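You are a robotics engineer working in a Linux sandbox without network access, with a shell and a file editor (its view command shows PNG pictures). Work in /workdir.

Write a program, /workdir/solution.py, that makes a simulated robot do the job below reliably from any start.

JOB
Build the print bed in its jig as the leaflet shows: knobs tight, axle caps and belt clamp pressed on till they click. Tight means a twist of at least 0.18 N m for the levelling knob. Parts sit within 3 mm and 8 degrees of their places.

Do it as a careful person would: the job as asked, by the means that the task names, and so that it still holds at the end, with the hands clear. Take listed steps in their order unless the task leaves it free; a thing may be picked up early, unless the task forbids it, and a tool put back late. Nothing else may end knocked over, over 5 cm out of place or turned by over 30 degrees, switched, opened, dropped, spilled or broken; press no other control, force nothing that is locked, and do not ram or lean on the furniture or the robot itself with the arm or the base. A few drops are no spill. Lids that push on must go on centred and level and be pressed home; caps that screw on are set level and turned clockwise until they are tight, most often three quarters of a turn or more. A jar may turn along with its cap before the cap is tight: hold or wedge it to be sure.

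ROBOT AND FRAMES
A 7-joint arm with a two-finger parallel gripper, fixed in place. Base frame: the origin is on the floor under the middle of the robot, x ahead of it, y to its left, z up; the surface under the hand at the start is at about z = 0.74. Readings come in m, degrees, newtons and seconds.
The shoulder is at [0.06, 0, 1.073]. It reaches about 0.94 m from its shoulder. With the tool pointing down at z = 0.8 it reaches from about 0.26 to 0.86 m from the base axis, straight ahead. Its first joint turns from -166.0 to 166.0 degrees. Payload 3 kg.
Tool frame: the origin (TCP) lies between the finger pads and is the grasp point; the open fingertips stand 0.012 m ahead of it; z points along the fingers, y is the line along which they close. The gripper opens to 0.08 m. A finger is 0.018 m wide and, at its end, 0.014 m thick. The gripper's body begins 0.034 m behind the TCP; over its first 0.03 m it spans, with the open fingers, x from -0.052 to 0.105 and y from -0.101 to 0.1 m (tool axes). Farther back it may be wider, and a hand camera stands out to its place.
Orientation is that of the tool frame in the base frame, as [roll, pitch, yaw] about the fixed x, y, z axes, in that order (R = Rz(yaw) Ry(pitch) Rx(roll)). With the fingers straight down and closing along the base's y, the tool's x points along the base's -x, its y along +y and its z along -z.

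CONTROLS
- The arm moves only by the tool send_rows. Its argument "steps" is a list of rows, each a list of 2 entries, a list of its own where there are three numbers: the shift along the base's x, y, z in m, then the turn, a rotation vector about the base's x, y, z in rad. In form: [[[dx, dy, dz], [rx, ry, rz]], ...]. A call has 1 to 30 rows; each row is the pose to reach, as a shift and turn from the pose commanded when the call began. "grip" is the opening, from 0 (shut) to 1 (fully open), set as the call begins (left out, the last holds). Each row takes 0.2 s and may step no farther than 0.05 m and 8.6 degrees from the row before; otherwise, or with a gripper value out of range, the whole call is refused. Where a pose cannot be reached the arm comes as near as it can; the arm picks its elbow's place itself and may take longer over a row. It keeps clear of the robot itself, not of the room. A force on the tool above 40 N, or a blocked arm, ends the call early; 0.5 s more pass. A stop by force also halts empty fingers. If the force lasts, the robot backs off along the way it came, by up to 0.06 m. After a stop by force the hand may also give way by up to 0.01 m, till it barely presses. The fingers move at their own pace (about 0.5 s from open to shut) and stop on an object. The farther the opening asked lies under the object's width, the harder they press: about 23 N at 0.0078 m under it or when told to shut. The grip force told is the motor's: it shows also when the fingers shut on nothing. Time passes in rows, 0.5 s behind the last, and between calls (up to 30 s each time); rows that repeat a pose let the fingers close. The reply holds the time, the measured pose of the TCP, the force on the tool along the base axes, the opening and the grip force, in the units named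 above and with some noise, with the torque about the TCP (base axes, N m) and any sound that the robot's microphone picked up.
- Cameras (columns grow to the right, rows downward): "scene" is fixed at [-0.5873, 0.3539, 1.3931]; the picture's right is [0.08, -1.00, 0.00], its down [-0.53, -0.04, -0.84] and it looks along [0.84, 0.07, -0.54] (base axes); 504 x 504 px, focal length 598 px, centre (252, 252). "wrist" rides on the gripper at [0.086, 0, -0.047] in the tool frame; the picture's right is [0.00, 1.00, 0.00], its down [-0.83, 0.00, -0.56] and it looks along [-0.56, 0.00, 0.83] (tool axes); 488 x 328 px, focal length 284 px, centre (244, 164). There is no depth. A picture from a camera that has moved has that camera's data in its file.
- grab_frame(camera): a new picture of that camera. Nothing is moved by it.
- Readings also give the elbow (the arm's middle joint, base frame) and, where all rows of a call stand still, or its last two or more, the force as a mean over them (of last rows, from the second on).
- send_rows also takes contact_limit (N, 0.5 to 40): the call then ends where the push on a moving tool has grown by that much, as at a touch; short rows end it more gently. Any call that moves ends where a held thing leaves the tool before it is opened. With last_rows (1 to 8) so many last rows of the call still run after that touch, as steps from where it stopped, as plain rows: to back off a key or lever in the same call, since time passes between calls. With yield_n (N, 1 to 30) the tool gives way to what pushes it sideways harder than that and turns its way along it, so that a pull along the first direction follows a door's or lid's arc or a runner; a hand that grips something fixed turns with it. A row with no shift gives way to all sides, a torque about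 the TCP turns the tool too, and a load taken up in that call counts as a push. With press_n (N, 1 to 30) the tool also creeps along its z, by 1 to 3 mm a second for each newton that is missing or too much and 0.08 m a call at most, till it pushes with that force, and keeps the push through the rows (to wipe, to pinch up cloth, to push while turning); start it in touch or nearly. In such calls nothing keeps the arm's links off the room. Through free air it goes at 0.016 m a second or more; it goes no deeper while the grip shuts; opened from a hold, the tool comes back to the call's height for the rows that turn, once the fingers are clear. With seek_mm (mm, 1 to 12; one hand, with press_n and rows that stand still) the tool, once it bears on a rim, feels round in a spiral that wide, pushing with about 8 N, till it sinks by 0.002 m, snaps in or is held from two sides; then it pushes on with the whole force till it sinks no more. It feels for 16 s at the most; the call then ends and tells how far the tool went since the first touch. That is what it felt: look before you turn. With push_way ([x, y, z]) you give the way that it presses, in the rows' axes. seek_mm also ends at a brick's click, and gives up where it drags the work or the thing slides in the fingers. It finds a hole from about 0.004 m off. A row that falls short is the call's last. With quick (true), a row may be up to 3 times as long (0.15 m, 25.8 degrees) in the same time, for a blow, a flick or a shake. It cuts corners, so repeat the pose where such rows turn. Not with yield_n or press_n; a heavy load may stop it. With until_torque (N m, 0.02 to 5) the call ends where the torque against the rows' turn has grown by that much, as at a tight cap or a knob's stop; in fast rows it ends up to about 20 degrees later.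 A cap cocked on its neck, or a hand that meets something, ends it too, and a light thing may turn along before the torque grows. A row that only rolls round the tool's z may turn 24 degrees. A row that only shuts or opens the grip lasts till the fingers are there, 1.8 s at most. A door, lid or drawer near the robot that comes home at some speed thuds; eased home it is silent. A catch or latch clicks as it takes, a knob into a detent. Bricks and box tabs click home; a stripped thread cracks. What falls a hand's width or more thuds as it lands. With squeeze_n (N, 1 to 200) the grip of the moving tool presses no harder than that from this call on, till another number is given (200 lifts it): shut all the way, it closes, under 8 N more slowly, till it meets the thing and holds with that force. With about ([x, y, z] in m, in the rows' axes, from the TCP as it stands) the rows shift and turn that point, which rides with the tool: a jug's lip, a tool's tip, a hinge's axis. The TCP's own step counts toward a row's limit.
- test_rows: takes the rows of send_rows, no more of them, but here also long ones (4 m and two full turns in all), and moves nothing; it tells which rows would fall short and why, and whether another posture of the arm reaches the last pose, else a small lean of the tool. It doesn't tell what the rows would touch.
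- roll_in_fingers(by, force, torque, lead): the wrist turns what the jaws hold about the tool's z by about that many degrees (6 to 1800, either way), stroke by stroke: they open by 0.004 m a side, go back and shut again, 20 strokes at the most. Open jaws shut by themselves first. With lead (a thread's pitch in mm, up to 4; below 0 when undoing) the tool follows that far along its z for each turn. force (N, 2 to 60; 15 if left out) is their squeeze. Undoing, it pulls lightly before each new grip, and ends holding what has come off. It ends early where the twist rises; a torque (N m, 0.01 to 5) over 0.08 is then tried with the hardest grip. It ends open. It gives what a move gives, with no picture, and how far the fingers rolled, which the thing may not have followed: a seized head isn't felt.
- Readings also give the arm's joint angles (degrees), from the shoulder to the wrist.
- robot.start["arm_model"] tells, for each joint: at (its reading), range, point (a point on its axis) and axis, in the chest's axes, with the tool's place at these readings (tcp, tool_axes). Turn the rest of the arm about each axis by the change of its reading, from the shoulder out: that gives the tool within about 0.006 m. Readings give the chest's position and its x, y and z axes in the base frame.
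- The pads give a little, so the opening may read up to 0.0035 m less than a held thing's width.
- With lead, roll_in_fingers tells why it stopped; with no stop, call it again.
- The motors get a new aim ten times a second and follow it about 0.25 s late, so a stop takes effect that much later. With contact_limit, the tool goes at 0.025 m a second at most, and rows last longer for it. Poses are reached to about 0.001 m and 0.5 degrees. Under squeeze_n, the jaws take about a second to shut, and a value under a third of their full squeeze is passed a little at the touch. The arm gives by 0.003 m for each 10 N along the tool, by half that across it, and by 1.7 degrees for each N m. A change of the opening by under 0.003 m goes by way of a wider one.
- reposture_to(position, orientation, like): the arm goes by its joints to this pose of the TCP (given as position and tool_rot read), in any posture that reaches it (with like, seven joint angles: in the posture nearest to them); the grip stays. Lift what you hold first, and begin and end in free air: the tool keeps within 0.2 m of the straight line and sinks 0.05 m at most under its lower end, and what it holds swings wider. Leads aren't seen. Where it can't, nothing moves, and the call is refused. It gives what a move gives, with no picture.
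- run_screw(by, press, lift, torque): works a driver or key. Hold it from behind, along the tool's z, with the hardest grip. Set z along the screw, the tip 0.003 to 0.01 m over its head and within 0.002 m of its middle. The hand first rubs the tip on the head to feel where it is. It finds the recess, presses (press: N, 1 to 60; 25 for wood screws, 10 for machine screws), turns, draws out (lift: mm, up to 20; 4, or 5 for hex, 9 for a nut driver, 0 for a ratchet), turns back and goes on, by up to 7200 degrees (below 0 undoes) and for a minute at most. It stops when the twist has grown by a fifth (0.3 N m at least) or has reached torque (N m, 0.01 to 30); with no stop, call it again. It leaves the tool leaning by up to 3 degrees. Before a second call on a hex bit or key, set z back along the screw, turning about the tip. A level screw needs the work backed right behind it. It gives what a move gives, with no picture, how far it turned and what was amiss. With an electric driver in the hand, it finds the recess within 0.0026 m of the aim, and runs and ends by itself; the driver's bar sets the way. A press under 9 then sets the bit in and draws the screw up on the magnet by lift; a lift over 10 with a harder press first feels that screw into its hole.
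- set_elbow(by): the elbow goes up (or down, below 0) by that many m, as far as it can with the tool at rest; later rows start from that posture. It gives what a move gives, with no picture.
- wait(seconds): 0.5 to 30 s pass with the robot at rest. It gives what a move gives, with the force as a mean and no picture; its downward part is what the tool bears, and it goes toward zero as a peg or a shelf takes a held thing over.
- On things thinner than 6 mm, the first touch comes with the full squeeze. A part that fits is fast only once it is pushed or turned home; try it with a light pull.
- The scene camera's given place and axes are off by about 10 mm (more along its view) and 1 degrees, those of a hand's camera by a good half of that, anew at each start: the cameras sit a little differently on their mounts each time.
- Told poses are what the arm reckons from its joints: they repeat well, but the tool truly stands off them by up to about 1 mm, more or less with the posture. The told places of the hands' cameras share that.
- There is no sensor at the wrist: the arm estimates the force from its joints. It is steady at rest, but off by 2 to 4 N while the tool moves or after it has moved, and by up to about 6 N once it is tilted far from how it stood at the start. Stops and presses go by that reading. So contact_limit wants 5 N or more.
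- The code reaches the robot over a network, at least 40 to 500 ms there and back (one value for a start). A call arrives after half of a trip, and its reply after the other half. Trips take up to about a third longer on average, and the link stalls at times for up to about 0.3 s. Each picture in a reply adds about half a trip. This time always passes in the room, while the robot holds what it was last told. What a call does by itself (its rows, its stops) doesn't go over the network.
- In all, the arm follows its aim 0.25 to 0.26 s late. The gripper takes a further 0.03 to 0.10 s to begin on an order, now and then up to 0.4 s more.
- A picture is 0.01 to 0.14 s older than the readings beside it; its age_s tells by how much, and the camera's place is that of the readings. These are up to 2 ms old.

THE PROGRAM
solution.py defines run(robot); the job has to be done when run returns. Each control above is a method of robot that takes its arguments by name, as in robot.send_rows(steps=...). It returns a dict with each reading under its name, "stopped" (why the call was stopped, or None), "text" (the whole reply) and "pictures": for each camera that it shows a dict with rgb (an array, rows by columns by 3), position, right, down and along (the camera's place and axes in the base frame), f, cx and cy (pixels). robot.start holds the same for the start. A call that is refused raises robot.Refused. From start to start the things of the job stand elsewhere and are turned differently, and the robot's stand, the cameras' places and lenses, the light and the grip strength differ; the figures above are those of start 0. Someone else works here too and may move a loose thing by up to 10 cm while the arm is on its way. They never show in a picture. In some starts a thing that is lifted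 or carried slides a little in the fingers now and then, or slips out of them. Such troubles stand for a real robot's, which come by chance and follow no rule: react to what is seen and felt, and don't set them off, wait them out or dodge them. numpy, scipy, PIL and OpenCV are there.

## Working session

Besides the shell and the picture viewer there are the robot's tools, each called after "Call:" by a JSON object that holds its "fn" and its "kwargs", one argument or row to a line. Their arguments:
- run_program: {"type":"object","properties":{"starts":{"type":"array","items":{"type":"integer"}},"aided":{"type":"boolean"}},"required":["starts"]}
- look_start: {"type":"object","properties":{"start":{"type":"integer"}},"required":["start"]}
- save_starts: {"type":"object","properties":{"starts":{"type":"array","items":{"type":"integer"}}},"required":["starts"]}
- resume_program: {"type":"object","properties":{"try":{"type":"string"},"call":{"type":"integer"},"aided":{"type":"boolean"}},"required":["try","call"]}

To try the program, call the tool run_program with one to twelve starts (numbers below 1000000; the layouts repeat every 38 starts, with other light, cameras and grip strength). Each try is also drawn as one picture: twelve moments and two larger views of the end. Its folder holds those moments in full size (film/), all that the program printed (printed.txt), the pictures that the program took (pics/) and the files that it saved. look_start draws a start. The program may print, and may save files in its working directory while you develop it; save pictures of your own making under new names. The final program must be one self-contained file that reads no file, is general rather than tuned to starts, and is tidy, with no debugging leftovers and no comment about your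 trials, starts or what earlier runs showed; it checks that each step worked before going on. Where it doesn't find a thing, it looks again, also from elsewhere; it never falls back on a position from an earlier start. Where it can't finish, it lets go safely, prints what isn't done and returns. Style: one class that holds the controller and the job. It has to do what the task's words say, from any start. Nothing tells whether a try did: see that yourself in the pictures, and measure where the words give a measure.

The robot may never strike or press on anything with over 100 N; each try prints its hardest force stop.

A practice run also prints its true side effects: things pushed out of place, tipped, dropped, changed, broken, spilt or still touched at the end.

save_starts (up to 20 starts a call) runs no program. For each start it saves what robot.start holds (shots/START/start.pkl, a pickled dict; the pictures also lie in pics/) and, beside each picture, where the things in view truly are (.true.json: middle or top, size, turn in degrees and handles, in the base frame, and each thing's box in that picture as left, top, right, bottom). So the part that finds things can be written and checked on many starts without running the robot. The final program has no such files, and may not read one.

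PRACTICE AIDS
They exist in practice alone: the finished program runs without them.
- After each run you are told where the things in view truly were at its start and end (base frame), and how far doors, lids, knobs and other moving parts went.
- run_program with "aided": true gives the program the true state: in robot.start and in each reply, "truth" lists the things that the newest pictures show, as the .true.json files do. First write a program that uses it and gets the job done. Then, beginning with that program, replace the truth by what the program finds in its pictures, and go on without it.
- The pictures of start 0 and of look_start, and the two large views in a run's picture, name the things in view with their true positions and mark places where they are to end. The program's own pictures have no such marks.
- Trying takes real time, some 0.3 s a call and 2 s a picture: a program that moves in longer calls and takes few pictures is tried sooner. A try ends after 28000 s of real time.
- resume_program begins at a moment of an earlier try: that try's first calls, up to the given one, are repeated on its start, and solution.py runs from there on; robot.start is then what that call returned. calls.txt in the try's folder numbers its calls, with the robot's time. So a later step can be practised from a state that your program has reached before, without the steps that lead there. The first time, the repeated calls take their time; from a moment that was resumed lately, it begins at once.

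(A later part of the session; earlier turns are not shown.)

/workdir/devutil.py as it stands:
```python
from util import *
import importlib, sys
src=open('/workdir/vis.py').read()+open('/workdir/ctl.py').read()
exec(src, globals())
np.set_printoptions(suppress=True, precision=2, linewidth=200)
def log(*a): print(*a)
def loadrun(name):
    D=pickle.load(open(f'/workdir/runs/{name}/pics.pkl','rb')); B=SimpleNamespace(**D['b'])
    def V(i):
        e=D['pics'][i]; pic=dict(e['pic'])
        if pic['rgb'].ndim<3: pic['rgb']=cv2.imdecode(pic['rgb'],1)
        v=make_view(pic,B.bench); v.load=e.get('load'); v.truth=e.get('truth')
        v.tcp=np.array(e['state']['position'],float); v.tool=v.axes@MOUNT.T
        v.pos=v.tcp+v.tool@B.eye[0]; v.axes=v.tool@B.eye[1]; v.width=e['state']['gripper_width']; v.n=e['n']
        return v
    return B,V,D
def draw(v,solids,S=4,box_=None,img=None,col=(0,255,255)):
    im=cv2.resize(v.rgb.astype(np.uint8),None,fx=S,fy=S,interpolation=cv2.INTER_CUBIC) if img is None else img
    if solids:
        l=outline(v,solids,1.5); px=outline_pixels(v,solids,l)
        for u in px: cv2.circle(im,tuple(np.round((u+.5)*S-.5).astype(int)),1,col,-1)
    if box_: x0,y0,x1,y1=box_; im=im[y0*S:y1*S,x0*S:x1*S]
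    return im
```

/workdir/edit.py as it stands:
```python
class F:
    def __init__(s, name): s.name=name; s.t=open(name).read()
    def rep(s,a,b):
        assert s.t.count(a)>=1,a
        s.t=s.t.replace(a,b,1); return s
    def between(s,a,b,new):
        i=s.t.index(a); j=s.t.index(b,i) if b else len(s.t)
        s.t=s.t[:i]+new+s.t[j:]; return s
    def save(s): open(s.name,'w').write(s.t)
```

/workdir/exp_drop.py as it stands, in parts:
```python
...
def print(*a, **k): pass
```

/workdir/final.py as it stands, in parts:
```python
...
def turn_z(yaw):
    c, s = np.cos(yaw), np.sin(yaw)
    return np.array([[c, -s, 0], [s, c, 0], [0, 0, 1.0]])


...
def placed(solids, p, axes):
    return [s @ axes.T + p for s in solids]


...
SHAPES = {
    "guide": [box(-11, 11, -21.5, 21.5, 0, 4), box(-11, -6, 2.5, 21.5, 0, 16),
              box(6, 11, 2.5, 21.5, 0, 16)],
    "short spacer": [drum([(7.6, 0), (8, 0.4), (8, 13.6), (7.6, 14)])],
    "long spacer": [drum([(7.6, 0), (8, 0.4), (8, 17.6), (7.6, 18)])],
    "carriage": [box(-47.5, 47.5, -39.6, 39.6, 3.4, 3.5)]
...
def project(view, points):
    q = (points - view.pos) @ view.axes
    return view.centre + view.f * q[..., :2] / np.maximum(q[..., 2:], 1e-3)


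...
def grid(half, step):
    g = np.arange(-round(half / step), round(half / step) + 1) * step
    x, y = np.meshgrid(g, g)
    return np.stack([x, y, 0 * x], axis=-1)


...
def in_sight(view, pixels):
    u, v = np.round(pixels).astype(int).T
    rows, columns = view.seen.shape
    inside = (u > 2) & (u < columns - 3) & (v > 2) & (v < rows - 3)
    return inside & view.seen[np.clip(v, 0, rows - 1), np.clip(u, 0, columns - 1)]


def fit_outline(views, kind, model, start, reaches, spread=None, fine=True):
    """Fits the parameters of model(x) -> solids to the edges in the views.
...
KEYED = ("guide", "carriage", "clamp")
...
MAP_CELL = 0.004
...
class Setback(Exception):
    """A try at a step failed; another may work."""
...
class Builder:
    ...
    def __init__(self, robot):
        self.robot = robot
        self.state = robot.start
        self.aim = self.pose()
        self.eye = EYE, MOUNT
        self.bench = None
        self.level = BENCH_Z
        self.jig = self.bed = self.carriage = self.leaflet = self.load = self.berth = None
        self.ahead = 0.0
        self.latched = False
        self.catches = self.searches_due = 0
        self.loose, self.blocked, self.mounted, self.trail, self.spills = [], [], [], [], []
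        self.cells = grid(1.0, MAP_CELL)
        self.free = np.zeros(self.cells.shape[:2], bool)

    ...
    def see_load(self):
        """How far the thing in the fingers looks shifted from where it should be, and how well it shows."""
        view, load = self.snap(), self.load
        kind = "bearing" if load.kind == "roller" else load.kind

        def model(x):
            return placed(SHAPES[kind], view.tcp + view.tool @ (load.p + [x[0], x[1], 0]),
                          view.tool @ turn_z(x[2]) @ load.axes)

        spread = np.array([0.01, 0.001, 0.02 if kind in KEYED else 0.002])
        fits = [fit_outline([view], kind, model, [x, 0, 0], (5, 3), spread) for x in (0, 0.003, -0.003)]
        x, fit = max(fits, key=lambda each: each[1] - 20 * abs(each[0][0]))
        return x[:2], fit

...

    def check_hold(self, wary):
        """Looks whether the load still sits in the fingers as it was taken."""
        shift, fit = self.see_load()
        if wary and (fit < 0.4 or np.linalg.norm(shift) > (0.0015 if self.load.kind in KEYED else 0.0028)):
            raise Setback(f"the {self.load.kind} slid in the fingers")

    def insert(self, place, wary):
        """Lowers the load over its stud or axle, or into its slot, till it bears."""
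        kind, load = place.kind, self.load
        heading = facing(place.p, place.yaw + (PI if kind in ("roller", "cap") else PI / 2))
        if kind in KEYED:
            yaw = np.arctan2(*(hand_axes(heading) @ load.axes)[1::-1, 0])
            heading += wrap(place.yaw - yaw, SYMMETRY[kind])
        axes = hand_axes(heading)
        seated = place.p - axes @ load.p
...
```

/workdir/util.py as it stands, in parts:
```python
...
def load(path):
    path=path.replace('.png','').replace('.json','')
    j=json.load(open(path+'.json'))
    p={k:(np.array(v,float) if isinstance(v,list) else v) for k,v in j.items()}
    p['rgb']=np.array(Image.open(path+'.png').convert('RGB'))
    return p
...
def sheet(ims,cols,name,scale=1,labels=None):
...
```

Call:
{"fn": "run_program", "kwargs": {
  "starts": [114,115,116,117,119,122,125,131,134,143,144,147]
}}

```text
start 114: the program ran to its end; ended at 1239 s after 631 calls; force stops 0; side effects: none; picture: runs/029_start114/film.png
truly, at the start (base frame, m): cable guide middle [0.008, 0.651, 0.748], turned -173.0 degrees; long spacer middle [0.25, 0.221, 0.749], turned 15.0 degrees; long spacer middle [0.091, 0.389, 0.749], turned 160.0 degrees; long spacer middle [0.204, 0.281, 0.749], turned 150.0 degrees; short spacer middle [0.101, 0.449, 0.747], turned 71.0 degrees; bed carriage middle [0.174, 0.558, 0.755], turned -149.0 degrees; rail roller middle [0.727, 0.355, 0.745], turned -80.0 degrees; rail roller middle [0.571, 0.315, 0.745], turned 126.0 degrees; rail roller middle [0.175, 0.308, 0.745], turned -128.0 degrees; rail roller middle [0.42, 0.264, 0.745], turned 39.0 degrees; levelling knob middle [0.413, 0.062, 0.745], turned -144.0 degrees; axle cap middle [0.707, 0.224, 0.747], turned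 107.0 degrees; levelling knob middle [0.399, 0.174, 0.745], turned 123.0 degrees; axle cap middle [0.574, 0.139, 0.747], turned -55.0 degrees; levelling knob middle [0.486, 0.189, 0.745], turned 58.0 degrees; axle cap middle [0.365, 0.22, 0.747], turned -57.0 degrees
truly, at the end (base frame, m): cable guide middle [0.361, 0.515, 0.758], turned -45.0 degrees; long spacer middle [0.351, 0.31, 0.759], turned 12.0 degrees; long spacer middle [0.253, 0.41, 0.759], turned 115.0 degrees; long spacer middle [0.451, 0.407, 0.759], turned 89.0 degrees; bed carriage middle [0.352, 0.409, 0.783], turned 134.0 degrees; rail roller middle [0.309, 0.418, 0.783], turned 24.0 degrees; rail roller middle [0.36, 0.366, 0.783], turned -130.0 degrees; rail roller middle [0.394, 0.4, 0.783], turned -69.0 degrees; rail roller middle [0.344, 0.451, 0.783], turned 143.0 degrees; levelling knob middle [0.253, 0.409, 0.777], turned -169.0 degrees; axle cap middle [0.36, 0.366, 0.796], turned -134.0 degrees; levelling knob middle [0.353, 0.508, 0.777], turned 85.0 degrees; axle cap middle [0.394, 0.4, 0.796], turned 64.0 degrees; levelling knob middle [0.451, 0.408, 0.777], turned 46.0 degrees; axle cap middle [0.344, 0.451, 0.796], turned 48.0 degrees; levelling knob middle [0.351, 0.31, 0.777], turned -93.0 degrees
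Trying again: the knob does not show on its seat.
The print bed is built.

start 115: the program ran to its end; ended at 1181 s after 599 calls; force stops 0; side effects: none; picture: runs/029_start115/film.png
truly, at the start (base frame, m): cable guide middle [0.551, 0.596, 0.748], turned 121.0 degrees; long spacer middle [0.787, 0.255, 0.749], turned -106.0 degrees; long spacer middle [0.528, 0.373, 0.749], turned -127.0 degrees; long spacer middle [0.451, 0.263, 0.749], turned -20.0 degrees; short spacer middle [0.663, 0.418, 0.747], turned -87.0 degrees; bed carriage middle [0.73, 0.535, 0.755], turned -96.0 degrees; rail roller middle [0.508, -0.023, 0.745], turned -59.0 degrees; rail roller middle [0.48, -0.165, 0.745], turned 137.0 degrees; rail roller middle [0.655, 0.022, 0.745], turned 64.0 degrees; rail roller middle [0.466, 0.087, 0.745], turned 2.0 degrees; levelling knob middle [0.794, 0.179, 0.745], turned -127.0 degrees; axle cap middle [0.443, 0.167, 0.747], turned 72.0 degrees; levelling knob middle [0.761, -0.078, 0.745], turned -95.0 degrees; axle cap middle [0.496, 0.189, 0.747], turned 88.0 degrees; levelling knob middle [0.618, -0.081, 0.745], turned -43.0 degrees; axle cap middle [0.432, 0.214, 0.747], turned -45.0 degrees
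truly, at the end (base frame, m): cable guide middle [0.719, 0.259, 0.758], turned -91.0 degrees; long spacer middle [0.707, 0.119, 0.759], turned -122.0 degrees; long spacer middle [0.569, 0.261, 0.759], turned -172.0 degrees; long spacer middle [0.567, 0.121, 0.759], turned -53.0 degrees; short spacer middle [0.708, 0.259, 0.761], turned -132.0 degrees; bed carriage middle [0.638, 0.191, 0.783], turned -91.0 degrees; rail roller middle [0.613, 0.155, 0.783], turned 30.0 degrees; rail roller middle [0.614, 0.227, 0.783], turned -119.0 degrees; rail roller middle [0.662, 0.226, 0.783], turned 154.0 degrees; rail roller middle [0.661, 0.154, 0.783], turned 77.0 degrees; levelling knob middle [0.709, 0.259, 0.777], turned 134.0 degrees; axle cap middle [0.661, 0.154, 0.796], turned 101.0 degrees; levelling knob middle [0.707, 0.119, 0.777], turned -118.0 degrees; axle cap middle [0.662, 0.226, 0.796], turned 147.0 degrees; levelling knob middle [0.567, 0.121, 0.777], turned -110.0 degrees; axle cap middle [0.613, 0.155, 0.796], turned 14.0 degrees
Trying again: the fingers missed the carriage.
Trying again: the knob slid in the fingers.
The print bed is built.

start 116: the program ran to its end; ended at 1452 s after 627 calls; force stops 0; side effects: none; picture: runs/029_start116/film.png
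truly, at the start (base frame, m): cable guide middle [0.582, 0.645, 0.748], turned -170.0 degrees; long spacer middle [0.759, 0.294, 0.749], turned -163.0 degrees; long spacer middle [0.474, 0.305, 0.749], turned -91.0 degrees; long spacer middle [0.503, 0.125, 0.749], turned 55.0 degrees; short spacer middle [0.414, 0.398, 0.747], turned -158.0 degrees; bed carriage middle [0.624, 0.398, 0.755], turned -150.0 degrees; rail roller middle [0.462, 0.201, 0.745], turned -177.0 degrees; rail roller middle [0.655, -0.288, 0.745], turned 175.0 degrees; rail roller middle [0.539, -0.012, 0.745], turned 101.0 degrees; rail roller middle [0.658, -0.167, 0.745], turned -104.0 degrees; levelling knob middle [0.433, 0.139, 0.745], turned -74.0 degrees; axle cap middle [0.496, -0.1, 0.747], turned -156.0 degrees; levelling knob middle [0.509, -0.176, 0.745], turned -129.0 degrees; axle cap middle [0.783, 0.05, 0.747], turned 19.0 degrees; levelling knob middle [0.555, -0.083, 0.745], turned -118.0 degrees; axle cap middle [0.58, -0.345, 0.747], turned 73.0 degrees
truly, at the end (base frame, m): cable guide middle [0.719, 0.209, 0.758], turned -90.0 degrees; long spacer middle [0.567, 0.07, 0.759], turned 167.0 degrees; long spacer middle [0.569, 0.211, 0.759], turned -122.0 degrees; long spacer middle [0.707, 0.069, 0.759], turned 39.0 degrees; bed carriage middle [0.637, 0.14, 0.783], turned 89.0 degrees; rail roller middle [0.661, 0.104, 0.783], turned -117.0 degrees; rail roller middle [0.614, 0.176, 0.783], turned -21.0 degrees; rail roller middle [0.662, 0.176, 0.783], turned -169.0 degrees; rail roller middle [0.613, 0.105, 0.783], turned 1.0 degrees; levelling knob middle [0.709, 0.209, 0.777], turned 160.0 degrees; axle cap middle [0.613, 0.104, 0.796], turned -52.0 degrees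; levelling knob middle [0.569, 0.211, 0.777], turned -147.0 degrees; axle cap middle [0.662, 0.176, 0.796], turned 108.0 degrees; levelling knob middle [0.707, 0.069, 0.777], turned -158.0 degrees; axle cap middle [0.614, 0.176, 0.796], turned -168.0 degrees; levelling knob middle [0.567, 0.071, 0.777], turned 145.0 degrees
Trying again: the roller slid in the fingers.
Trying again: the fingers missed the cap.
Trying again: the cap slid in the fingers.
Trying again: the cap slipped out of the fingers.
The print bed is built.

start 117: the program ran to its end; ended at 1218 s after 575 calls; force stops 0; side effects: none; picture: runs/029_start117/film.png
truly, at the start (base frame, m): cable guide middle [0.12, 0.819, 0.748], turned 75.0 degrees; long spacer middle [0.485, 0.288, 0.749], turned -47.0 degrees; long spacer middle [0.241, 0.441, 0.749], turned 98.0 degrees; long spacer middle [0.331, 0.501, 0.749], turned 166.0 degrees; short spacer middle [0.499, 0.609, 0.747], turned 16.0 degrees; bed carriage middle [0.312, 0.695, 0.755], turned -114.0 degrees; rail roller middle [0.284, 0.263, 0.745], turned -169.0 degrees; rail roller middle [0.366, 0.2, 0.745], turned 29.0 degrees; rail roller middle [0.622, 0.414, 0.745], turned -2.0 degrees; rail roller middle [0.649, 0.113, 0.745], turned 60.0 degrees; levelling knob middle [0.534, 0.537, 0.745], turned 96.0 degrees; axle cap middle [0.274, 0.363, 0.747], turned 170.0 degrees; levelling knob middle [0.526, 0.126, 0.745], turned 98.0 degrees; axle cap middle [0.486, 0.046, 0.747], turned -60.0 degrees; levelling knob middle [0.661, 0.222, 0.745], turned -102.0 degrees; axle cap middle [0.699, 0.038, 0.747], turned -69.0 degrees
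truly, at the end (base frame, m): cable guide middle [0.431, 0.515, 0.758], turned -46.0 degrees; long spacer middle [0.522, 0.408, 0.759], turned 91.0 degrees; bed carriage middle [0.423, 0.409, 0.783], turned 135.0 degrees; rail roller middle [0.465, 0.4, 0.783], turned -80.0 degrees; rail roller middle [0.431, 0.367, 0.783], turned 133.0 degrees; rail roller middle [0.415, 0.452, 0.783], turned 102.0 degrees; rail roller middle [0.38, 0.418, 0.783], turned 179.0 degrees; levelling knob middle [0.423, 0.508, 0.777], turned -6.0 degrees; axle cap middle [0.415, 0.452, 0.796], turned -115.0 degrees; levelling knob middle [0.522, 0.408, 0.777], turned 64.0 degrees; axle cap middle [0.431, 0.367, 0.796], turned 75.0 degrees; levelling knob middle [0.324, 0.409, 0.777], turned -106.0 degrees; axle cap middle [0.38, 0.418, 0.796], turned 65.0 degrees; levelling knob middle [0.422, 0.31, 0.777], turned 126.0 degrees; axle cap middle [0.465, 0.4, 0.796], turned -108.0 degrees; belt clamp middle [0.423, 0.409, 0.785], turned -45.0 degrees
The print bed is built.

start 119: the program ran to its end; ended at 1142 s after 602 calls; force stops 0; side effects: none; picture: runs/029_start119/film.png
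truly, at the start (base frame, m): cable guide middle [0.378, 0.265, 0.748], turned 158.0 degrees; long spacer middle [0.714, 0.09, 0.749], turned 11.0 degrees; long spacer middle [0.479, 0.23, 0.749], turned 175.0 degrees; long spacer middle [0.643, 0.333, 0.749], turned 121.0 degrees; short spacer middle [0.371, 0.088, 0.747], turned -74.0 degrees; bed carriage middle [0.512, 0.505, 0.755], turned -56.0 degrees; rail roller middle [0.345, 0.143, 0.745], turned 164.0 degrees; rail roller middle [0.42, -0.053, 0.745], turned 22.0 degrees; rail roller middle [0.635, -0.087, 0.745], turned -178.0 degrees; rail roller middle [0.573, -0.062, 0.745], turned -8.0 degrees; levelling knob middle [0.448, -0.224, 0.745], turned -86.0 degrees; axle cap middle [0.373, -0.322, 0.747], turned 153.0 degrees; levelling knob middle [0.497, -0.095, 0.745], turned -47.0 degrees; axle cap middle [0.502, -0.238, 0.747], turned -35.0 degrees; levelling knob middle [0.698, 0.004, 0.745], turned 88.0 degrees; axle cap middle [0.673, -0.306, 0.747], turned 18.0 degrees
truly, at the end (base frame, m): cable guide middle [0.618, 0.16, 0.758], turned -90.0 degrees; long spacer middle [0.467, 0.02, 0.759], turned 11.0 degrees; long spacer middle [0.607, 0.02, 0.759], turned 145.0 degrees; long spacer middle [0.468, 0.161, 0.759], turned 90.0 degrees; bed carriage middle [0.538, 0.09, 0.783], turned -90.0 degrees; rail roller middle [0.513, 0.054, 0.783], turned -136.0 degrees; rail roller middle [0.562, 0.054, 0.783], turned 127.0 degrees; rail roller middle [0.514, 0.126, 0.783], turned -73.0 degrees; rail roller middle [0.562, 0.126, 0.783], turned 81.0 degrees; levelling knob middle [0.468, 0.16, 0.777], turned -94.0 degrees; axle cap middle [0.514, 0.127, 0.796], turned -73.0 degrees; levelling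 knob middle [0.467, 0.02, 0.777], turned -101.0 degrees; axle cap middle [0.561, 0.054, 0.796], turned 84.0 degrees; levelling knob middle [0.608, 0.16, 0.777], turned -12.0 degrees; axle cap middle [0.513, 0.055, 0.796], turned 138.0 degrees; levelling knob middle [0.607, 0.02, 0.777], turned -35.0 degrees
The print bed is built.

start 122: the program ran to its end; ended at 1072 s after 584 calls; force stops 0; side effects: none; picture: runs/029_start122/film.png
truly, at the start (base frame, m): cable guide middle [0.518, 0.198, 0.748], turned -78.0 degrees; long spacer middle [0.38, 0.443, 0.749], turned -140.0 degrees; long spacer middle [0.68, 0.079, 0.749], turned 116.0 degrees; long spacer middle [0.371, 0.147, 0.749], turned -77.0 degrees; short spacer middle [0.392, 0.516, 0.747], turned 43.0 degrees; bed carriage middle [0.559, 0.357, 0.755], turned 129.0 degrees; rail roller middle [0.599, -0.272, 0.745], turned 145.0 degrees; rail roller middle [0.433, -0.25, 0.745], turned -57.0 degrees; rail roller middle [0.372, -0.173, 0.745], turned -59.0 degrees; rail roller middle [0.377, -0.324, 0.745], turned 48.0 degrees; levelling knob middle [0.689, 0.147, 0.745], turned 143.0 degrees; axle cap middle [0.571, -0.155, 0.747], turned -105.0 degrees; levelling knob middle [0.451, -0.152, 0.745], turned -66.0 degrees; axle cap middle [0.528, -0.139, 0.747], turned -46.0 degrees; levelling knob middle [0.734, -0.321, 0.745], turned 171.0 degrees; axle cap middle [0.351, 0.079, 0.747], turned 163.0 degrees
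truly, at the end (base frame, m): cable guide middle [0.619, 0.11, 0.758], turned -91.0 degrees; bed carriage middle [0.537, 0.04, 0.783], turned 89.0 degrees; rail roller middle [0.513, 0.005, 0.783], turned -66.0 degrees; rail roller middle [0.561, 0.004, 0.783], turned 62.0 degrees; rail roller middle [0.562, 0.076, 0.783], turned 60.0 degrees; rail roller middle [0.514, 0.077, 0.783], turned -178.0 degrees; levelling knob middle [0.608, 0.11, 0.777], turned 51.0 degrees; axle cap middle [0.561, 0.004, 0.796], turned -1.0 degrees; levelling knob middle [0.467, -0.029, 0.777], turned -101.0 degrees; axle cap middle [0.562, 0.076, 0.796], turned 59.0 degrees; levelling knob middle [0.468, 0.111, 0.777], turned -146.0 degrees; axle cap middle [0.513, 0.005, 0.796], turned -123.0 degrees; levelling knob middle [0.607, -0.03, 0.777], turned 58.0 degrees; axle cap middle [0.514, 0.077, 0.796], turned -35.0 degrees; belt clamp middle [0.537, 0.04, 0.785], turned 89.0 degrees; heated bed middle [0.538, 0.04, 0.767], turned -90.0 degrees
Trying again: the fingers missed the guide.
The print bed is built.

start 125: the program ran to its end; ended at 1208 s after 662 calls; force stops 0; side effects: none; picture: runs/029_start125/film.png
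truly, at the start (base frame, m): cable guide middle [0.109, 0.561, 0.748], turned 21.0 degrees; long spacer middle [0.269, 0.333, 0.749], turned 3.0 degrees; long spacer middle [0.216, 0.552, 0.749], turned 151.0 degrees; long spacer middle [0.0, 0.638, 0.749], turned -80.0 degrees; short spacer middle [0.193, 0.356, 0.747], turned -167.0 degrees; bed carriage middle [0.179, 0.75, 0.755], turned 132.0 degrees; rail roller middle [0.753, 0.441, 0.745], turned 79.0 degrees; rail roller middle [0.206, 0.495, 0.745], turned -118.0 degrees; rail roller middle [0.528, 0.321, 0.745], turned -95.0 degrees; rail roller middle [0.603, 0.296, 0.745], turned 29.0 degrees; levelling knob middle [0.494, 0.542, 0.745], turned 28.0 degrees; axle cap middle [0.116, 0.492, 0.747], turned -3.0 degrees; levelling knob middle [0.391, 0.228, 0.745], turned -7.0 degrees; axle cap middle [0.822, 0.33, 0.747], turned -21.0 degrees; levelling knob middle [0.628, 0.427, 0.745], turned 21.0 degrees; axle cap middle [0.573, 0.384, 0.747], turned 154.0 degrees
truly, at the end (base frame, m): cable guide middle [0.394, 0.55, 0.758], turned -44.0 degrees; long spacer middle [0.486, 0.444, 0.759], turned -12.0 degrees; bed carriage middle [0.386, 0.444, 0.783], turned 135.0 degrees; rail roller middle [0.344, 0.453, 0.783], turned 153.0 degrees; rail roller middle [0.378, 0.487, 0.783], turned -58.0 degrees; rail roller middle [0.428, 0.436, 0.783], turned 10.0 degrees; rail roller middle [0.395, 0.402, 0.783], turned 134.0 degrees; levelling knob middle [0.387, 0.543, 0.777], turned -63.0 degrees; axle cap middle [0.429, 0.436, 0.796], turned 42.0 degrees; levelling knob middle [0.387, 0.345, 0.777], turned -56.0 degrees; axle cap middle [0.344, 0.453, 0.796], turned 83.0 degrees; levelling knob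 middle [0.486, 0.444, 0.777], turned -14.0 degrees; axle cap middle [0.378, 0.487, 0.796], turned -101.0 degrees; levelling knob middle [0.288, 0.444, 0.777], turned -110.0 degrees; axle cap middle [0.395, 0.402, 0.796], turned 98.0 degrees; belt clamp middle [0.386, 0.444, 0.785], turned -45.0 degrees
Trying again: the fingers missed the guide.
Trying again: the guide slid in the fingers.
Trying again: the guide slid in the fingers.
Trying again: the carriage slid in the fingers.
Trying again: the carriage slid in the fingers.
Trying again: the carriage slid in the fingers.
The print bed is built.

start 131: the program ran to its end; ended at 1277 s after 652 calls; force stops 0; side effects: none; picture: runs/029_start131/film.png
truly, at the start (base frame, m): cable guide middle [0.219, 0.407, 0.748], turned 93.0 degrees; long spacer middle [0.176, 0.449, 0.749], turned -157.0 degrees; long spacer middle [0.164, 0.511, 0.749], turned 127.0 degrees; long spacer middle [0.373, 0.65, 0.749], turned 6.0 degrees; short spacer middle [0.251, 0.362, 0.747], turned -90.0 degrees; bed carriage middle [0.099, 0.654, 0.755], turned 132.0 degrees; rail roller middle [0.71, 0.012, 0.745], turned 116.0 degrees; rail roller middle [0.562, 0.068, 0.745], turned 111.0 degrees; rail roller middle [0.762, 0.348, 0.745], turned -25.0 degrees; rail roller middle [0.359, 0.222, 0.745], turned -134.0 degrees; levelling knob middle [0.472, 0.186, 0.745], turned 160.0 degrees; axle cap middle [0.542, 0.248, 0.747], turned -21.0 degrees; levelling knob middle [0.65, 0.41, 0.745], turned 149.0 degrees; axle cap middle [0.862, 0.221, 0.747], turned -104.0 degrees; levelling knob middle [0.612, 0.319, 0.745], turned -175.0 degrees; axle cap middle [0.397, 0.136, 0.747], turned -148.0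 degrees
truly, at the end (base frame, m): cable guide middle [0.432, 0.515, 0.758], turned -45.0 degrees; long spacer middle [0.421, 0.31, 0.759], turned 172.0 degrees; long spacer middle [0.324, 0.41, 0.759], turned 97.0 degrees; bed carriage middle [0.423, 0.409, 0.783], turned 134.0 degrees; rail roller middle [0.381, 0.418, 0.783], turned -90.0 degrees; rail roller middle [0.431, 0.366, 0.783], turned -129.0 degrees; rail roller middle [0.465, 0.4, 0.783], turned 49.0 degrees; rail roller middle [0.415, 0.451, 0.783], turned -30.0 degrees; levelling knob middle [0.422, 0.31, 0.777], turned 126.0 degrees; axle cap middle [0.415, 0.451, 0.796], turned 83.0 degrees; levelling knob middle [0.324, 0.41, 0.777], turned 75.0 degrees; axle cap middle [0.38, 0.418, 0.796], turned -15.0 degrees; levelling knob middle [0.424, 0.508, 0.777], turned 127.0 degrees; axle cap middle [0.431, 0.366, 0.796], turned -29.0 degrees; levelling knob middle [0.522, 0.408, 0.777], turned 111.0 degrees; axle cap middle [0.465, 0.4, 0.796], turned 43.0 degrees
Trying again: the fingers missed the short spacer.
Trying again: the knob slipped out of the fingers.
Trying again: the knob slipped out of the fingers.
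Trying again: the roller slipped out of the fingers.
The print bed is built.

start 134: the program ran to its end; ended at 1210 s after 598 calls; force stops 0; side effects: none; picture: runs/029_start134/film.png
truly, at the start (base frame, m): cable guide middle [-0.009, 0.763, 0.748], turned 161.0 degrees; long spacer middle [-0.02, 0.548, 0.749], turned 130.0 degrees; long spacer middle [0.119, 0.356, 0.749], turned 48.0 degrees; long spacer middle [0.171, 0.506, 0.749], turned -36.0 degrees; short spacer middle [0.039, 0.552, 0.747], turned 13.0 degrees; bed carriage middle [0.121, 0.64, 0.755], turned -53.0 degrees; rail roller middle [0.546, 0.093, 0.745], turned 118.0 degrees; rail roller middle [0.495, 0.292, 0.745], turned 175.0 degrees; rail roller middle [0.526, 0.231, 0.745], turned -72.0 degrees; rail roller middle [0.651, 0.283, 0.745], turned 99.0 degrees; levelling knob middle [0.385, 0.263, 0.745], turned -136.0 degrees; axle cap middle [0.317, 0.242, 0.747], turned 59.0 degrees; levelling knob middle [0.347, 0.623, 0.745], turned 44.0 degrees; axle cap middle [0.144, 0.388, 0.747], turned -51.0 degrees; levelling knob middle [0.736, 0.293, 0.745], turned 10.0 degrees; axle cap middle [0.511, 0.433, 0.747], turned -50.0 degrees
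truly, at the end (base frame, m): cable guide middle [0.325, 0.551, 0.758], turned -46.0 degrees; bed carriage middle [0.316, 0.444, 0.783], turned -46.0 degrees; rail roller middle [0.274, 0.453, 0.783], turned -122.0 degrees; rail roller middle [0.308, 0.487, 0.783], turned -81.0 degrees; rail roller middle [0.359, 0.435, 0.783], turned 32.0 degrees; rail roller middle [0.325, 0.401, 0.783], turned -157.0 degrees; levelling knob middle [0.316, 0.345, 0.777], turned -171.0 degrees; axle cap middle [0.324, 0.401, 0.796], turned 148.0 degrees; levelling knob middle [0.317, 0.543, 0.777], turned -65.0 degrees; axle cap middle [0.308, 0.486, 0.796], turned 8.0 degrees; levelling knob middle [0.218, 0.445, 0.777], turned -10.0 degrees; axle cap middle [0.359, 0.435, 0.796], turned 39.0 degrees; levelling knob middle [0.416, 0.443, 0.777], turned -69.0 degrees; axle cap middle [0.274, 0.453, 0.796], turned 27.0 degrees; belt clamp middle [0.316, 0.444, 0.785], turned 135.0 degrees; heated bed middle [0.317, 0.444, 0.767], turned -45.0 degrees
Trying again: the fingers missed the short spacer.
The print bed is built.

start 143: the program ran to its end; ended at 1206 s after 597 calls; force stops 0; side effects: none; picture: runs/029_start143/film.png
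truly, at the start (base frame, m): cable guide middle [0.585, 0.488, 0.748], turned -79.0 degrees; long spacer middle [0.308, -0.016, 0.749], turned -93.0 degrees; long spacer middle [0.286, 0.118, 0.749], turned 145.0 degrees; long spacer middle [0.288, 0.234, 0.749], turned 92.0 degrees; short spacer middle [0.501, 0.318, 0.747], turned -85.0 degrees; bed carriage middle [0.37, 0.391, 0.755], turned -17.0 degrees; rail roller middle [0.566, 0.248, 0.745], turned 180.0 degrees; rail roller middle [0.661, -0.007, 0.745], turned 176.0 degrees; rail roller middle [0.495, -0.388, 0.745], turned -83.0 degrees; rail roller middle [0.328, -0.135, 0.745], turned -54.0 degrees; levelling knob middle [0.703, -0.13, 0.745], turned 8.0 degrees; axle cap middle [0.335, 0.151, 0.747], turned -25.0 degrees; levelling knob middle [0.517, -0.166, 0.745], turned -72.0 degrees; axle cap middle [0.417, -0.148, 0.747], turned -91.0 degrees; levelling knob middle [0.622, -0.384, 0.745], turned -16.0 degrees; axle cap middle [0.674, -0.29, 0.747], turned -3.0 degrees
truly, at the end (base frame, m): cable guide middle [0.569, 0.16, 0.758], turned -90.0 degrees; long spacer middle [0.418, 0.161, 0.759], turned -94.0 degrees; long spacer middle [0.417, 0.021, 0.759], turned 48.0 degrees; short spacer middle [0.558, 0.16, 0.761], turned -116.0 degrees; bed carriage middle [0.488, 0.091, 0.783], turned -90.0 degrees; rail roller middle [0.512, 0.127, 0.783], turned -121.0 degrees; rail roller middle [0.511, 0.055, 0.783], turned -95.0 degrees; rail roller middle [0.464, 0.127, 0.783], turned 54.0 degrees; rail roller middle [0.463, 0.055, 0.783], turned 65.0 degrees; levelling knob middle [0.417, 0.021, 0.777], turned -66.0 degrees; axle cap middle [0.512, 0.126, 0.796], turned 34.0 degrees;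 levelling knob middle [0.558, 0.16, 0.777], turned -129.0 degrees; axle cap middle [0.463, 0.055, 0.796], turned 13.0 degrees; levelling knob middle [0.418, 0.161, 0.777], turned -28.0 degrees; axle cap middle [0.464, 0.127, 0.796], turned 116.0 degrees; levelling knob middle [0.557, 0.02, 0.777], turned -115.0 degrees
The print bed is built.

start 144: the program ran to its end; ended at 1154 s after 605 calls; force stops 0; side effects: none; picture: runs/029_start144/film.png
truly, at the start (base frame, m): cable guide middle [0.533, 0.236, 0.748], turned -83.0 degrees; long spacer middle [0.488, 0.02, 0.749], turned -102.0 degrees; long spacer middle [0.435, 0.3, 0.749], turned -42.0 degrees; long spacer middle [0.552, 0.576, 0.749], turned -46.0 degrees; short spacer middle [0.508, 0.539, 0.747], turned -60.0 degrees; bed carriage middle [0.669, 0.366, 0.755], turned -77.0 degrees; rail roller middle [0.463, -0.267, 0.745], turned 55.0 degrees; rail roller middle [0.745, -0.191, 0.745], turned -81.0 degrees; rail roller middle [0.448, 0.134, 0.745], turned 122.0 degrees; rail roller middle [0.9, -0.214, 0.745], turned 163.0 degrees; axle cap middle [0.583, 0.236, 0.747], turned 170.0 degrees; levelling knob middle [0.527, -0.11, 0.745], turned -76.0 degrees; axle cap middle [0.658, -0.156, 0.747], turned 165.0 degrees; levelling knob middle [0.719, -0.112, 0.745], turned 166.0 degrees; axle cap middle [0.696, -0.052, 0.747], turned 14.0 degrees; levelling knob middle [0.798, 0.175, 0.745], turned 78.0 degrees
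truly, at the end (base frame, m): cable guide middle [0.719, 0.159, 0.758], turned -91.0 degrees; long spacer middle [0.707, 0.019, 0.759], turned -103.0 degrees; long spacer middle [0.568, 0.161, 0.759], turned -91.0 degrees; bed carriage middle [0.637, 0.09, 0.783], turned -90.0 degrees; rail roller middle [0.613, 0.053, 0.783], turned 174.0 degrees; rail roller middle [0.661, 0.053, 0.783], turned 24.0 degrees; rail roller middle [0.662, 0.125, 0.783], turned -164.0 degrees; rail roller middle [0.614, 0.126, 0.783], turned 136.0 degrees; levelling knob middle [0.568, 0.16, 0.777], turned -88.0 degrees; axle cap middle [0.661, 0.053, 0.796], turned -165.0 degrees; levelling knob middle [0.707, 0.019, 0.777], turned -117.0 degrees; axle cap middle [0.613, 0.054, 0.796], turned -91.0 degrees; levelling knob middle [0.567, 0.02, 0.777], turned 107.0 degrees; axle cap middle [0.662, 0.125, 0.796], turned 118.0 degrees; levelling knob middle [0.708, 0.159, 0.777], turned -17.0 degrees; axle cap middle [0.614, 0.126, 0.796], turned 9.0 degrees
Trying again: the roller slid in the fingers.
Trying again: the roller slid in the fingers.
Trying again: the roller slid in the fingers.
Trying again: the roller slid in the fingers.
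The print bed is built.

start 147: the program ran to its end; ended at 1120 s after 598 calls; force stops 0; side effects: none; picture: runs/029_start147/film.png
truly, at the start (base frame, m): cable guide middle [0.361, 0.516, 0.748], turned -110.0 degrees; long spacer middle [0.644, 0.239, 0.749], turned 23.0 degrees; long spacer middle [0.699, 0.214, 0.749], turned -55.0 degrees; long spacer middle [0.364, 0.133, 0.749], turned -118.0 degrees; short spacer middle [0.4, 0.416, 0.747], turned 9.0 degrees; bed carriage middle [0.52, 0.393, 0.755], turned 102.0 degrees; rail roller middle [0.527, 0.245, 0.745], turned 149.0 degrees; rail roller middle [0.377, 0.18, 0.745], turned -19.0 degrees; rail roller middle [0.404, -0.046, 0.745], turned -174.0 degrees; rail roller middle [0.664, -0.106, 0.745], turned -148.0 degrees; levelling knob middle [0.589, -0.194, 0.745], turned 85.0 degrees; axle cap middle [0.377, -0.087, 0.747], turned -99.0 degrees; levelling knob middle [0.682, -0.276, 0.745], turned -29.0 degrees; axle cap middle [0.553, -0.114, 0.747], turned -32.0 degrees; levelling knob middle [0.711, -0.196, 0.745], turned 11.0 degrees; axle cap middle [0.62, -0.079, 0.747], turned -120.0 degrees
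truly, at the end (base frame, m): cable guide middle [0.618, 0.16, 0.758], turned -91.0 degrees; long spacer middle [0.467, 0.02, 0.759], turned 8.0 degrees; long spacer middle [0.468, 0.16, 0.759], turned -71.0 degrees; short spacer middle [0.608, 0.16, 0.761], turned -36.0 degrees; bed carriage middle [0.538, 0.09, 0.783], turned 90.0 degrees; rail roller middle [0.562, 0.126, 0.783], turned -151.0 degrees; rail roller middle [0.514, 0.126, 0.783], turned 41.0 degrees; rail roller middle [0.562, 0.054, 0.783], turned -84.0 degrees; rail roller middle [0.513, 0.054, 0.783], turned -43.0 degrees; levelling knob middle [0.608, 0.16, 0.777], turned 23.0 degrees; axle cap middle [0.514, 0.054, 0.796], turned 6.0 degrees; levelling knob middle [0.607, 0.02, 0.777], turned -53.0 degrees; axle cap middle [0.562, 0.054, 0.796], turned 72.0 degrees; levelling knob middle [0.467, 0.021, 0.777], turned -37.0 degrees; axle cap middle [0.562, 0.126, 0.796], turned -15.0 degrees; levelling knob middle [0.468, 0.161, 0.777], turned -105.0 degrees
The print bed is built.
```

```bash
cd /workdir && grep -n "^hold roller\|^grasp roller\|SETBACK the roller\|^seen roller" runs/028_start30/log.txt | cut -c1-120; ls runs/029_start114/film; python3 - <<'EOF'
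from util import *
import glob
ims=[];lab=[]
for s in [114,115,116,117,119,122,125,131,134,143,144,147]:
    fs=glob.glob(f'/workdir/runs/029_start{s}/pics/*_wrist.png')
    f=max(fs,key=lambda f:int(f.split('/')[-1].split('_')[0]))
    ims.append(load(f)['rgb']); lab.append(s)
sheet(ims,4,'a',0.8,lab)
EOF
```

```text
580:seen roller [447.87 133.16 740.84] 0.0 0 0.95 1.0
581:grasp roller  0.41 -4 0 0 room 6 cost 0.0 0.0
587:hold roller [ 0.01 -0.17] 1.0
598:seen roller [ 744.24 -191.81  740.84] -0.0 0 0.961 1.0
599:grasp roller  0.711 1 0 0 room 6 cost 0.0 0.0
605:hold roller [5.13 0.09] 0.433
606:SETBACK the roller slid in the fingers
614:seen roller [648.78 -84.27 740.84] -0.0 0 0.916 1.0
615:grasp roller  0.595 -7 0 0 room 6 cost 0.0 0.0
621:hold roller [3.49 0.14] 0.627
622:SETBACK the roller slid in the fingers
630:seen roller [588.85 -83.88 740.84] -0.0 0 0.927 1.0
631:grasp roller  0.535 -6 0 0 room 6 cost 0.0 0.0
637:hold roller [ 0.5  -0.04] 1.0
648:seen roller [ 461.7  -268.01  740.84] -0.0 0 0.949 1.0
649:grasp roller  0.483 4 0 0 room 6 cost 0.0 0.0
655:hold roller [ 0.53 -0.13] 1.0
666:seen roller [ 899.49 -214.79  740.84] -0.0 0 0.819 1.0
667:grasp roller rough 0.867 -165 32 32 room 0 cost 0.779 0.011
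680:seen roller [ 723.45 -135.23  740.84] 0.0 0 0.922 1.0
681:grasp roller  0.677 -3 0 0 room 6 cost 0.0 0.0
687:hold roller [ 0.96 -0.16] 1.0
00_0s.png
01_46s.png
02_100s.png
03_148s.png
04_212s.png
05_297s.png
06_371s.png
07_528s.png
08_745s.png
09_918s.png
10_1077s.png
11_1239s.png
```

View /workdir/v/a.png

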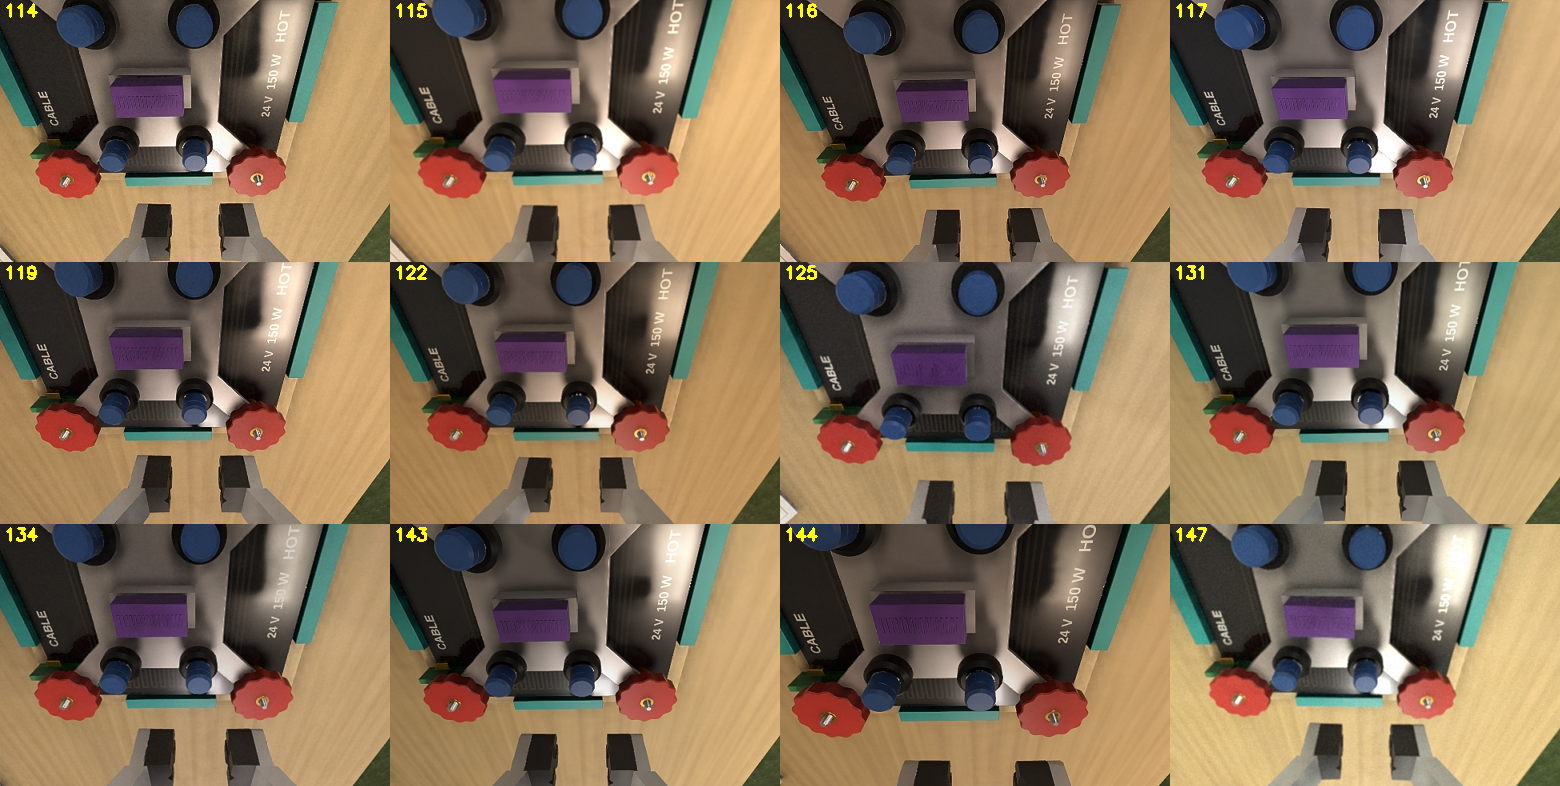

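```bash
cd /workdir && python3 - <<'EOF'
from util import *
import glob
ims=[];lab=[]
for s,jig in [(125,(0.386,0.444)),(144,(0.637,0.09))]:
    fs=sorted(glob.glob(f'/workdir/runs/029_start{s}/pics/*_wrist.png'),key=lambda f:int(f.split('/')[-1].split('_')[0]))
    out=[]
    for f in fs:
        p=load(f); n=int(f.split('/')[-1].split('_')[0])
        tool=np.column_stack([p['right'],p['down'],p['along']])@np.array([[0, -0.82714, -0.56199], [1, 0, 0], [0, -0.56199, 0.82714]]).T
        tcp=p['position']-tool@[0.086,0,-0.047]
        r=np.hypot(*(tcp[:2]-jig))
        if s==125 and r<0.004 and n<250 and tcp[2]<0.83: out.append((n,p['rgb']))
        if s==144 and 0.038<r<0.048 and n>400 and tcp[2]<0.828: out.append((n,p['rgb']))
    print(s,[n for n,_ in out])
    for n,im in out[:4 if s==125 else 8]: ims.append(im[120:328,104:384]); lab.append(f'{s}/{n}')
sheet(ims,4,'a',1.2,lab)
EOF
```

```text
125 [162, 175, 188, 200]
144 [506, 518, 531, 543, 568, 579, 590, 602, 614, 628, 641, 654]
```

View /workdir/v/a.png

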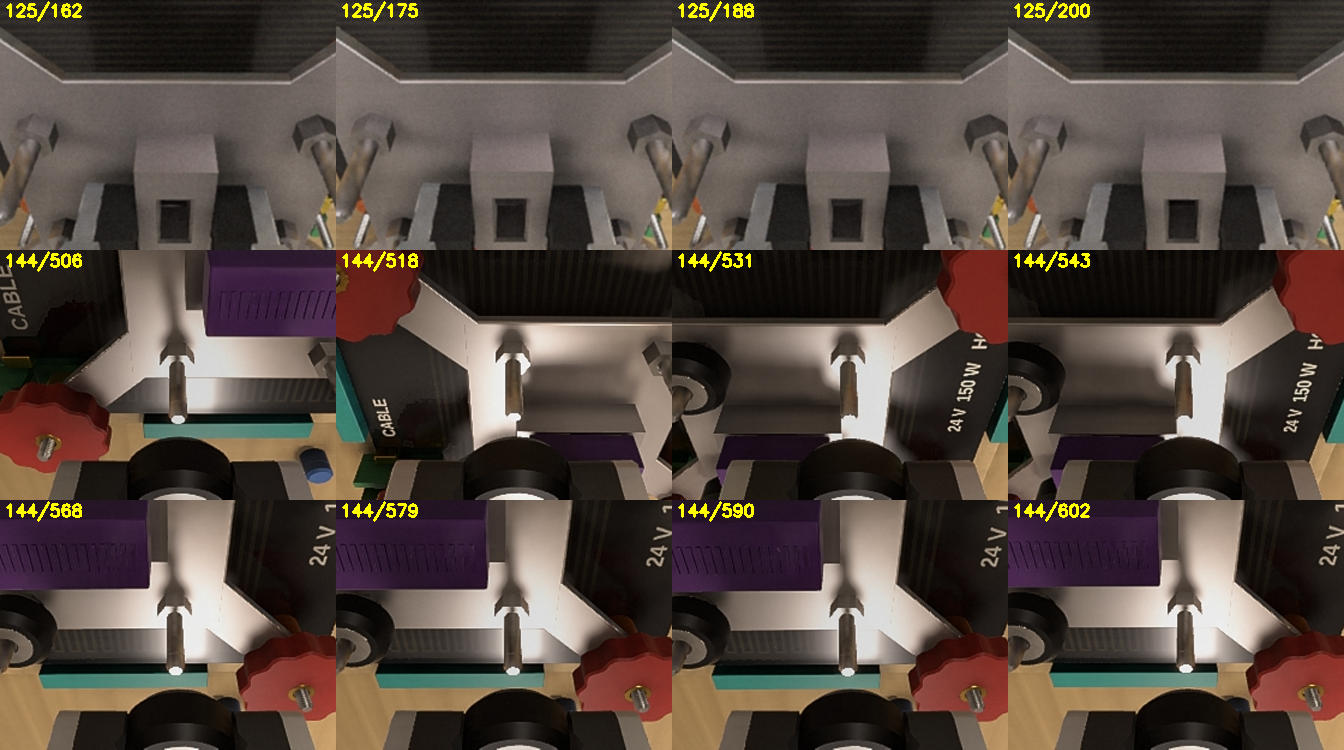

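```bash
cd /workdir && cat > t27.py <<'EOF'
from devutil import *
import glob,os
rows=[]
for d in sorted(glob.glob('/workdir/runs/02[1568]_*')):
    name=os.path.basename(d)
    if not os.path.exists(d+'/pics.pkl'): continue
    B,V,D=loadrun(name)
    for i,e in enumerate(D['pics']):
        load=e['load']
        if not load or load.kind!='roller' or load.grasp.rough: continue
        view=V(i); out=[]
        for kind in ('bearing','roller'):
            def model(x): return placed(SHAPES[kind], view.tcp + view.tool @ (load.p + [x[0], x[1], 0]), view.tool @ turn_z(x[2]) @ load.axes)
            fits=[fit_outline([view],kind,model,[x,0,0],(5,3),np.array([0.01,0.001,0.002])) for x in (0,0.003,-0.003)]
            x,fit=max(fits,key=lambda each: each[1]-20*abs(each[0][0]))
            out+=[x[0]*1000,x[1]*1000,fit]
        top=project(view,placed(SHAPES['bearing'],view.tcp+view.tool@load.p,view.tool@load.axes)[0])[:,1].min()
        rows.append(out+[top,view.f])
a=np.array(rows); print(len(a)); 
for q in (0,5,50,95,100): print(q,np.percentile(a,q,axis=0))
print(a[(abs(a[:,0]-a[:,3])>1.2)|(a[:,5]<0.4)|(abs(a[:,0])>2)|(a[:,2]<0.6)])
EOF
python3 t27.py; grep -o '"f": [0-9.]*' runs/029_start144/pics/506_wrist.json runs/029_start125/pics/162_wrist.json; for s in $(seq 0 37); do grep -o '"f": [0-9.]*' shots/$s/pics/000_wrist.json; done | sort | sed -n '1p;$p'
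```

```text
98
0 [ -0.73  -0.52   0.43  -3.45  -0.55   0.48 259.07 283.8 ]
5 [ -0.3   -0.39   0.97  -0.58  -0.37   0.61 260.84 283.8 ]
50 [  0.25  -0.09   1.     0.06  -0.07   0.77 277.64 283.8 ]
95 [  0.96   0.34   1.     0.62   0.4    0.86 309.04 283.8 ]
100 [  5.13   0.42   1.     3.47   1.34   0.93 309.46 283.8 ]
[[  4.27  -0.18   0.62   3.47   1.34   0.56 282.98 283.8 ]
 [  5.13   0.09   0.43  -3.45   0.15   0.48 277.73 283.8 ]
 [  3.49   0.14   0.63   2.58   0.01   0.59 277.46 283.8 ]]
runs/029_start144/pics/506_wrist.json:"f": 283.8
runs/029_start125/pics/162_wrist.json:"f": 283.8
"f": 283.8
"f": 283.8
```

```bash
cd /workdir && cp final.py final_v1.py && python3 - <<'EOF'
from edit import F
c=F('ctl.py')
c.rep('''        kind = "bearing" if load.kind == "roller" else load.kind

        def model(x):
            return placed(SHAPES[kind], view.tcp''','''        bearing = placed(SHAPES["bearing"], view.tcp + view.tool @ load.p, view.tool @ load.axes)[0]
        by_bearing = load.kind == "roller" and in_sight(view, project(view, bearing)).mean() > 0.33
        kind = "bearing" if by_bearing else load.kind

        def model(x):
            return placed(SHAPES[kind], view.tcp''')
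c.between('''    def check_hold(self, wary):''','''    def insert(self, place, wary):''','''    def check_hold(self, wary):
        """Looks whether the load still sits in the fingers as it was taken.

        A shift that shows again after a fresh grip is an error of the camera, which no new grip would mend."""
        kind, (shift, fit) = self.load.kind, self.see_load()
        log("hold", kind, shift * 1000, fit)  # DEV
        known = np.linalg.norm(shift - self.shifts.get(kind, np.inf)) < 0.0007
        if wary and not known and (fit < 0.4 or np.linalg.norm(shift) > (0.0015 if kind in KEYED else 0.0028)):
            self.shifts[kind] = shift
            raise Setback(f"the {kind} looks shifted in the fingers")

''')
c.rep("        self.cells = grid(1.0, MAP_CELL)\n","        self.shifts = {}\n        self.cells = grid(1.0, MAP_CELL)\n")
c.save()
EOF
cat > t27.py <<'EOF'
from devutil import *
import glob,os
a=[]
for d in sorted(glob.glob('/workdir/runs/02[1568]_*')):
    B,V,D=loadrun(os.path.basename(d))
    for i,e in enumerate(D['pics']):
        load=e['load']
        if load and load.kind=='roller' and not load.grasp.rough:
            view=V(i); px=project(view,placed(SHAPES["bearing"], view.tcp + view.tool @ load.p, view.tool @ load.axes)[0])
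            a.append((px[:,1].min(),in_sight(view,px).mean())); break
print(np.array(sorted(a))[[0,5,10,15,-3,-2,-1]])
EOF
python3 t27.py; ./build.sh && cp final.py solution.py && python3 -c "import solution"
```

```text
[[260.71   1.  ]
 [269.97   1.  ]
 [276.2    1.  ]
 [284.18   1.  ]
 [308.17   0.53]
 [309.03   0.5 ]
 [309.27   0.53]]
once: ['__init__'] [] []
attrs unused set()
undefined set()
lines 1535 longest 118
```

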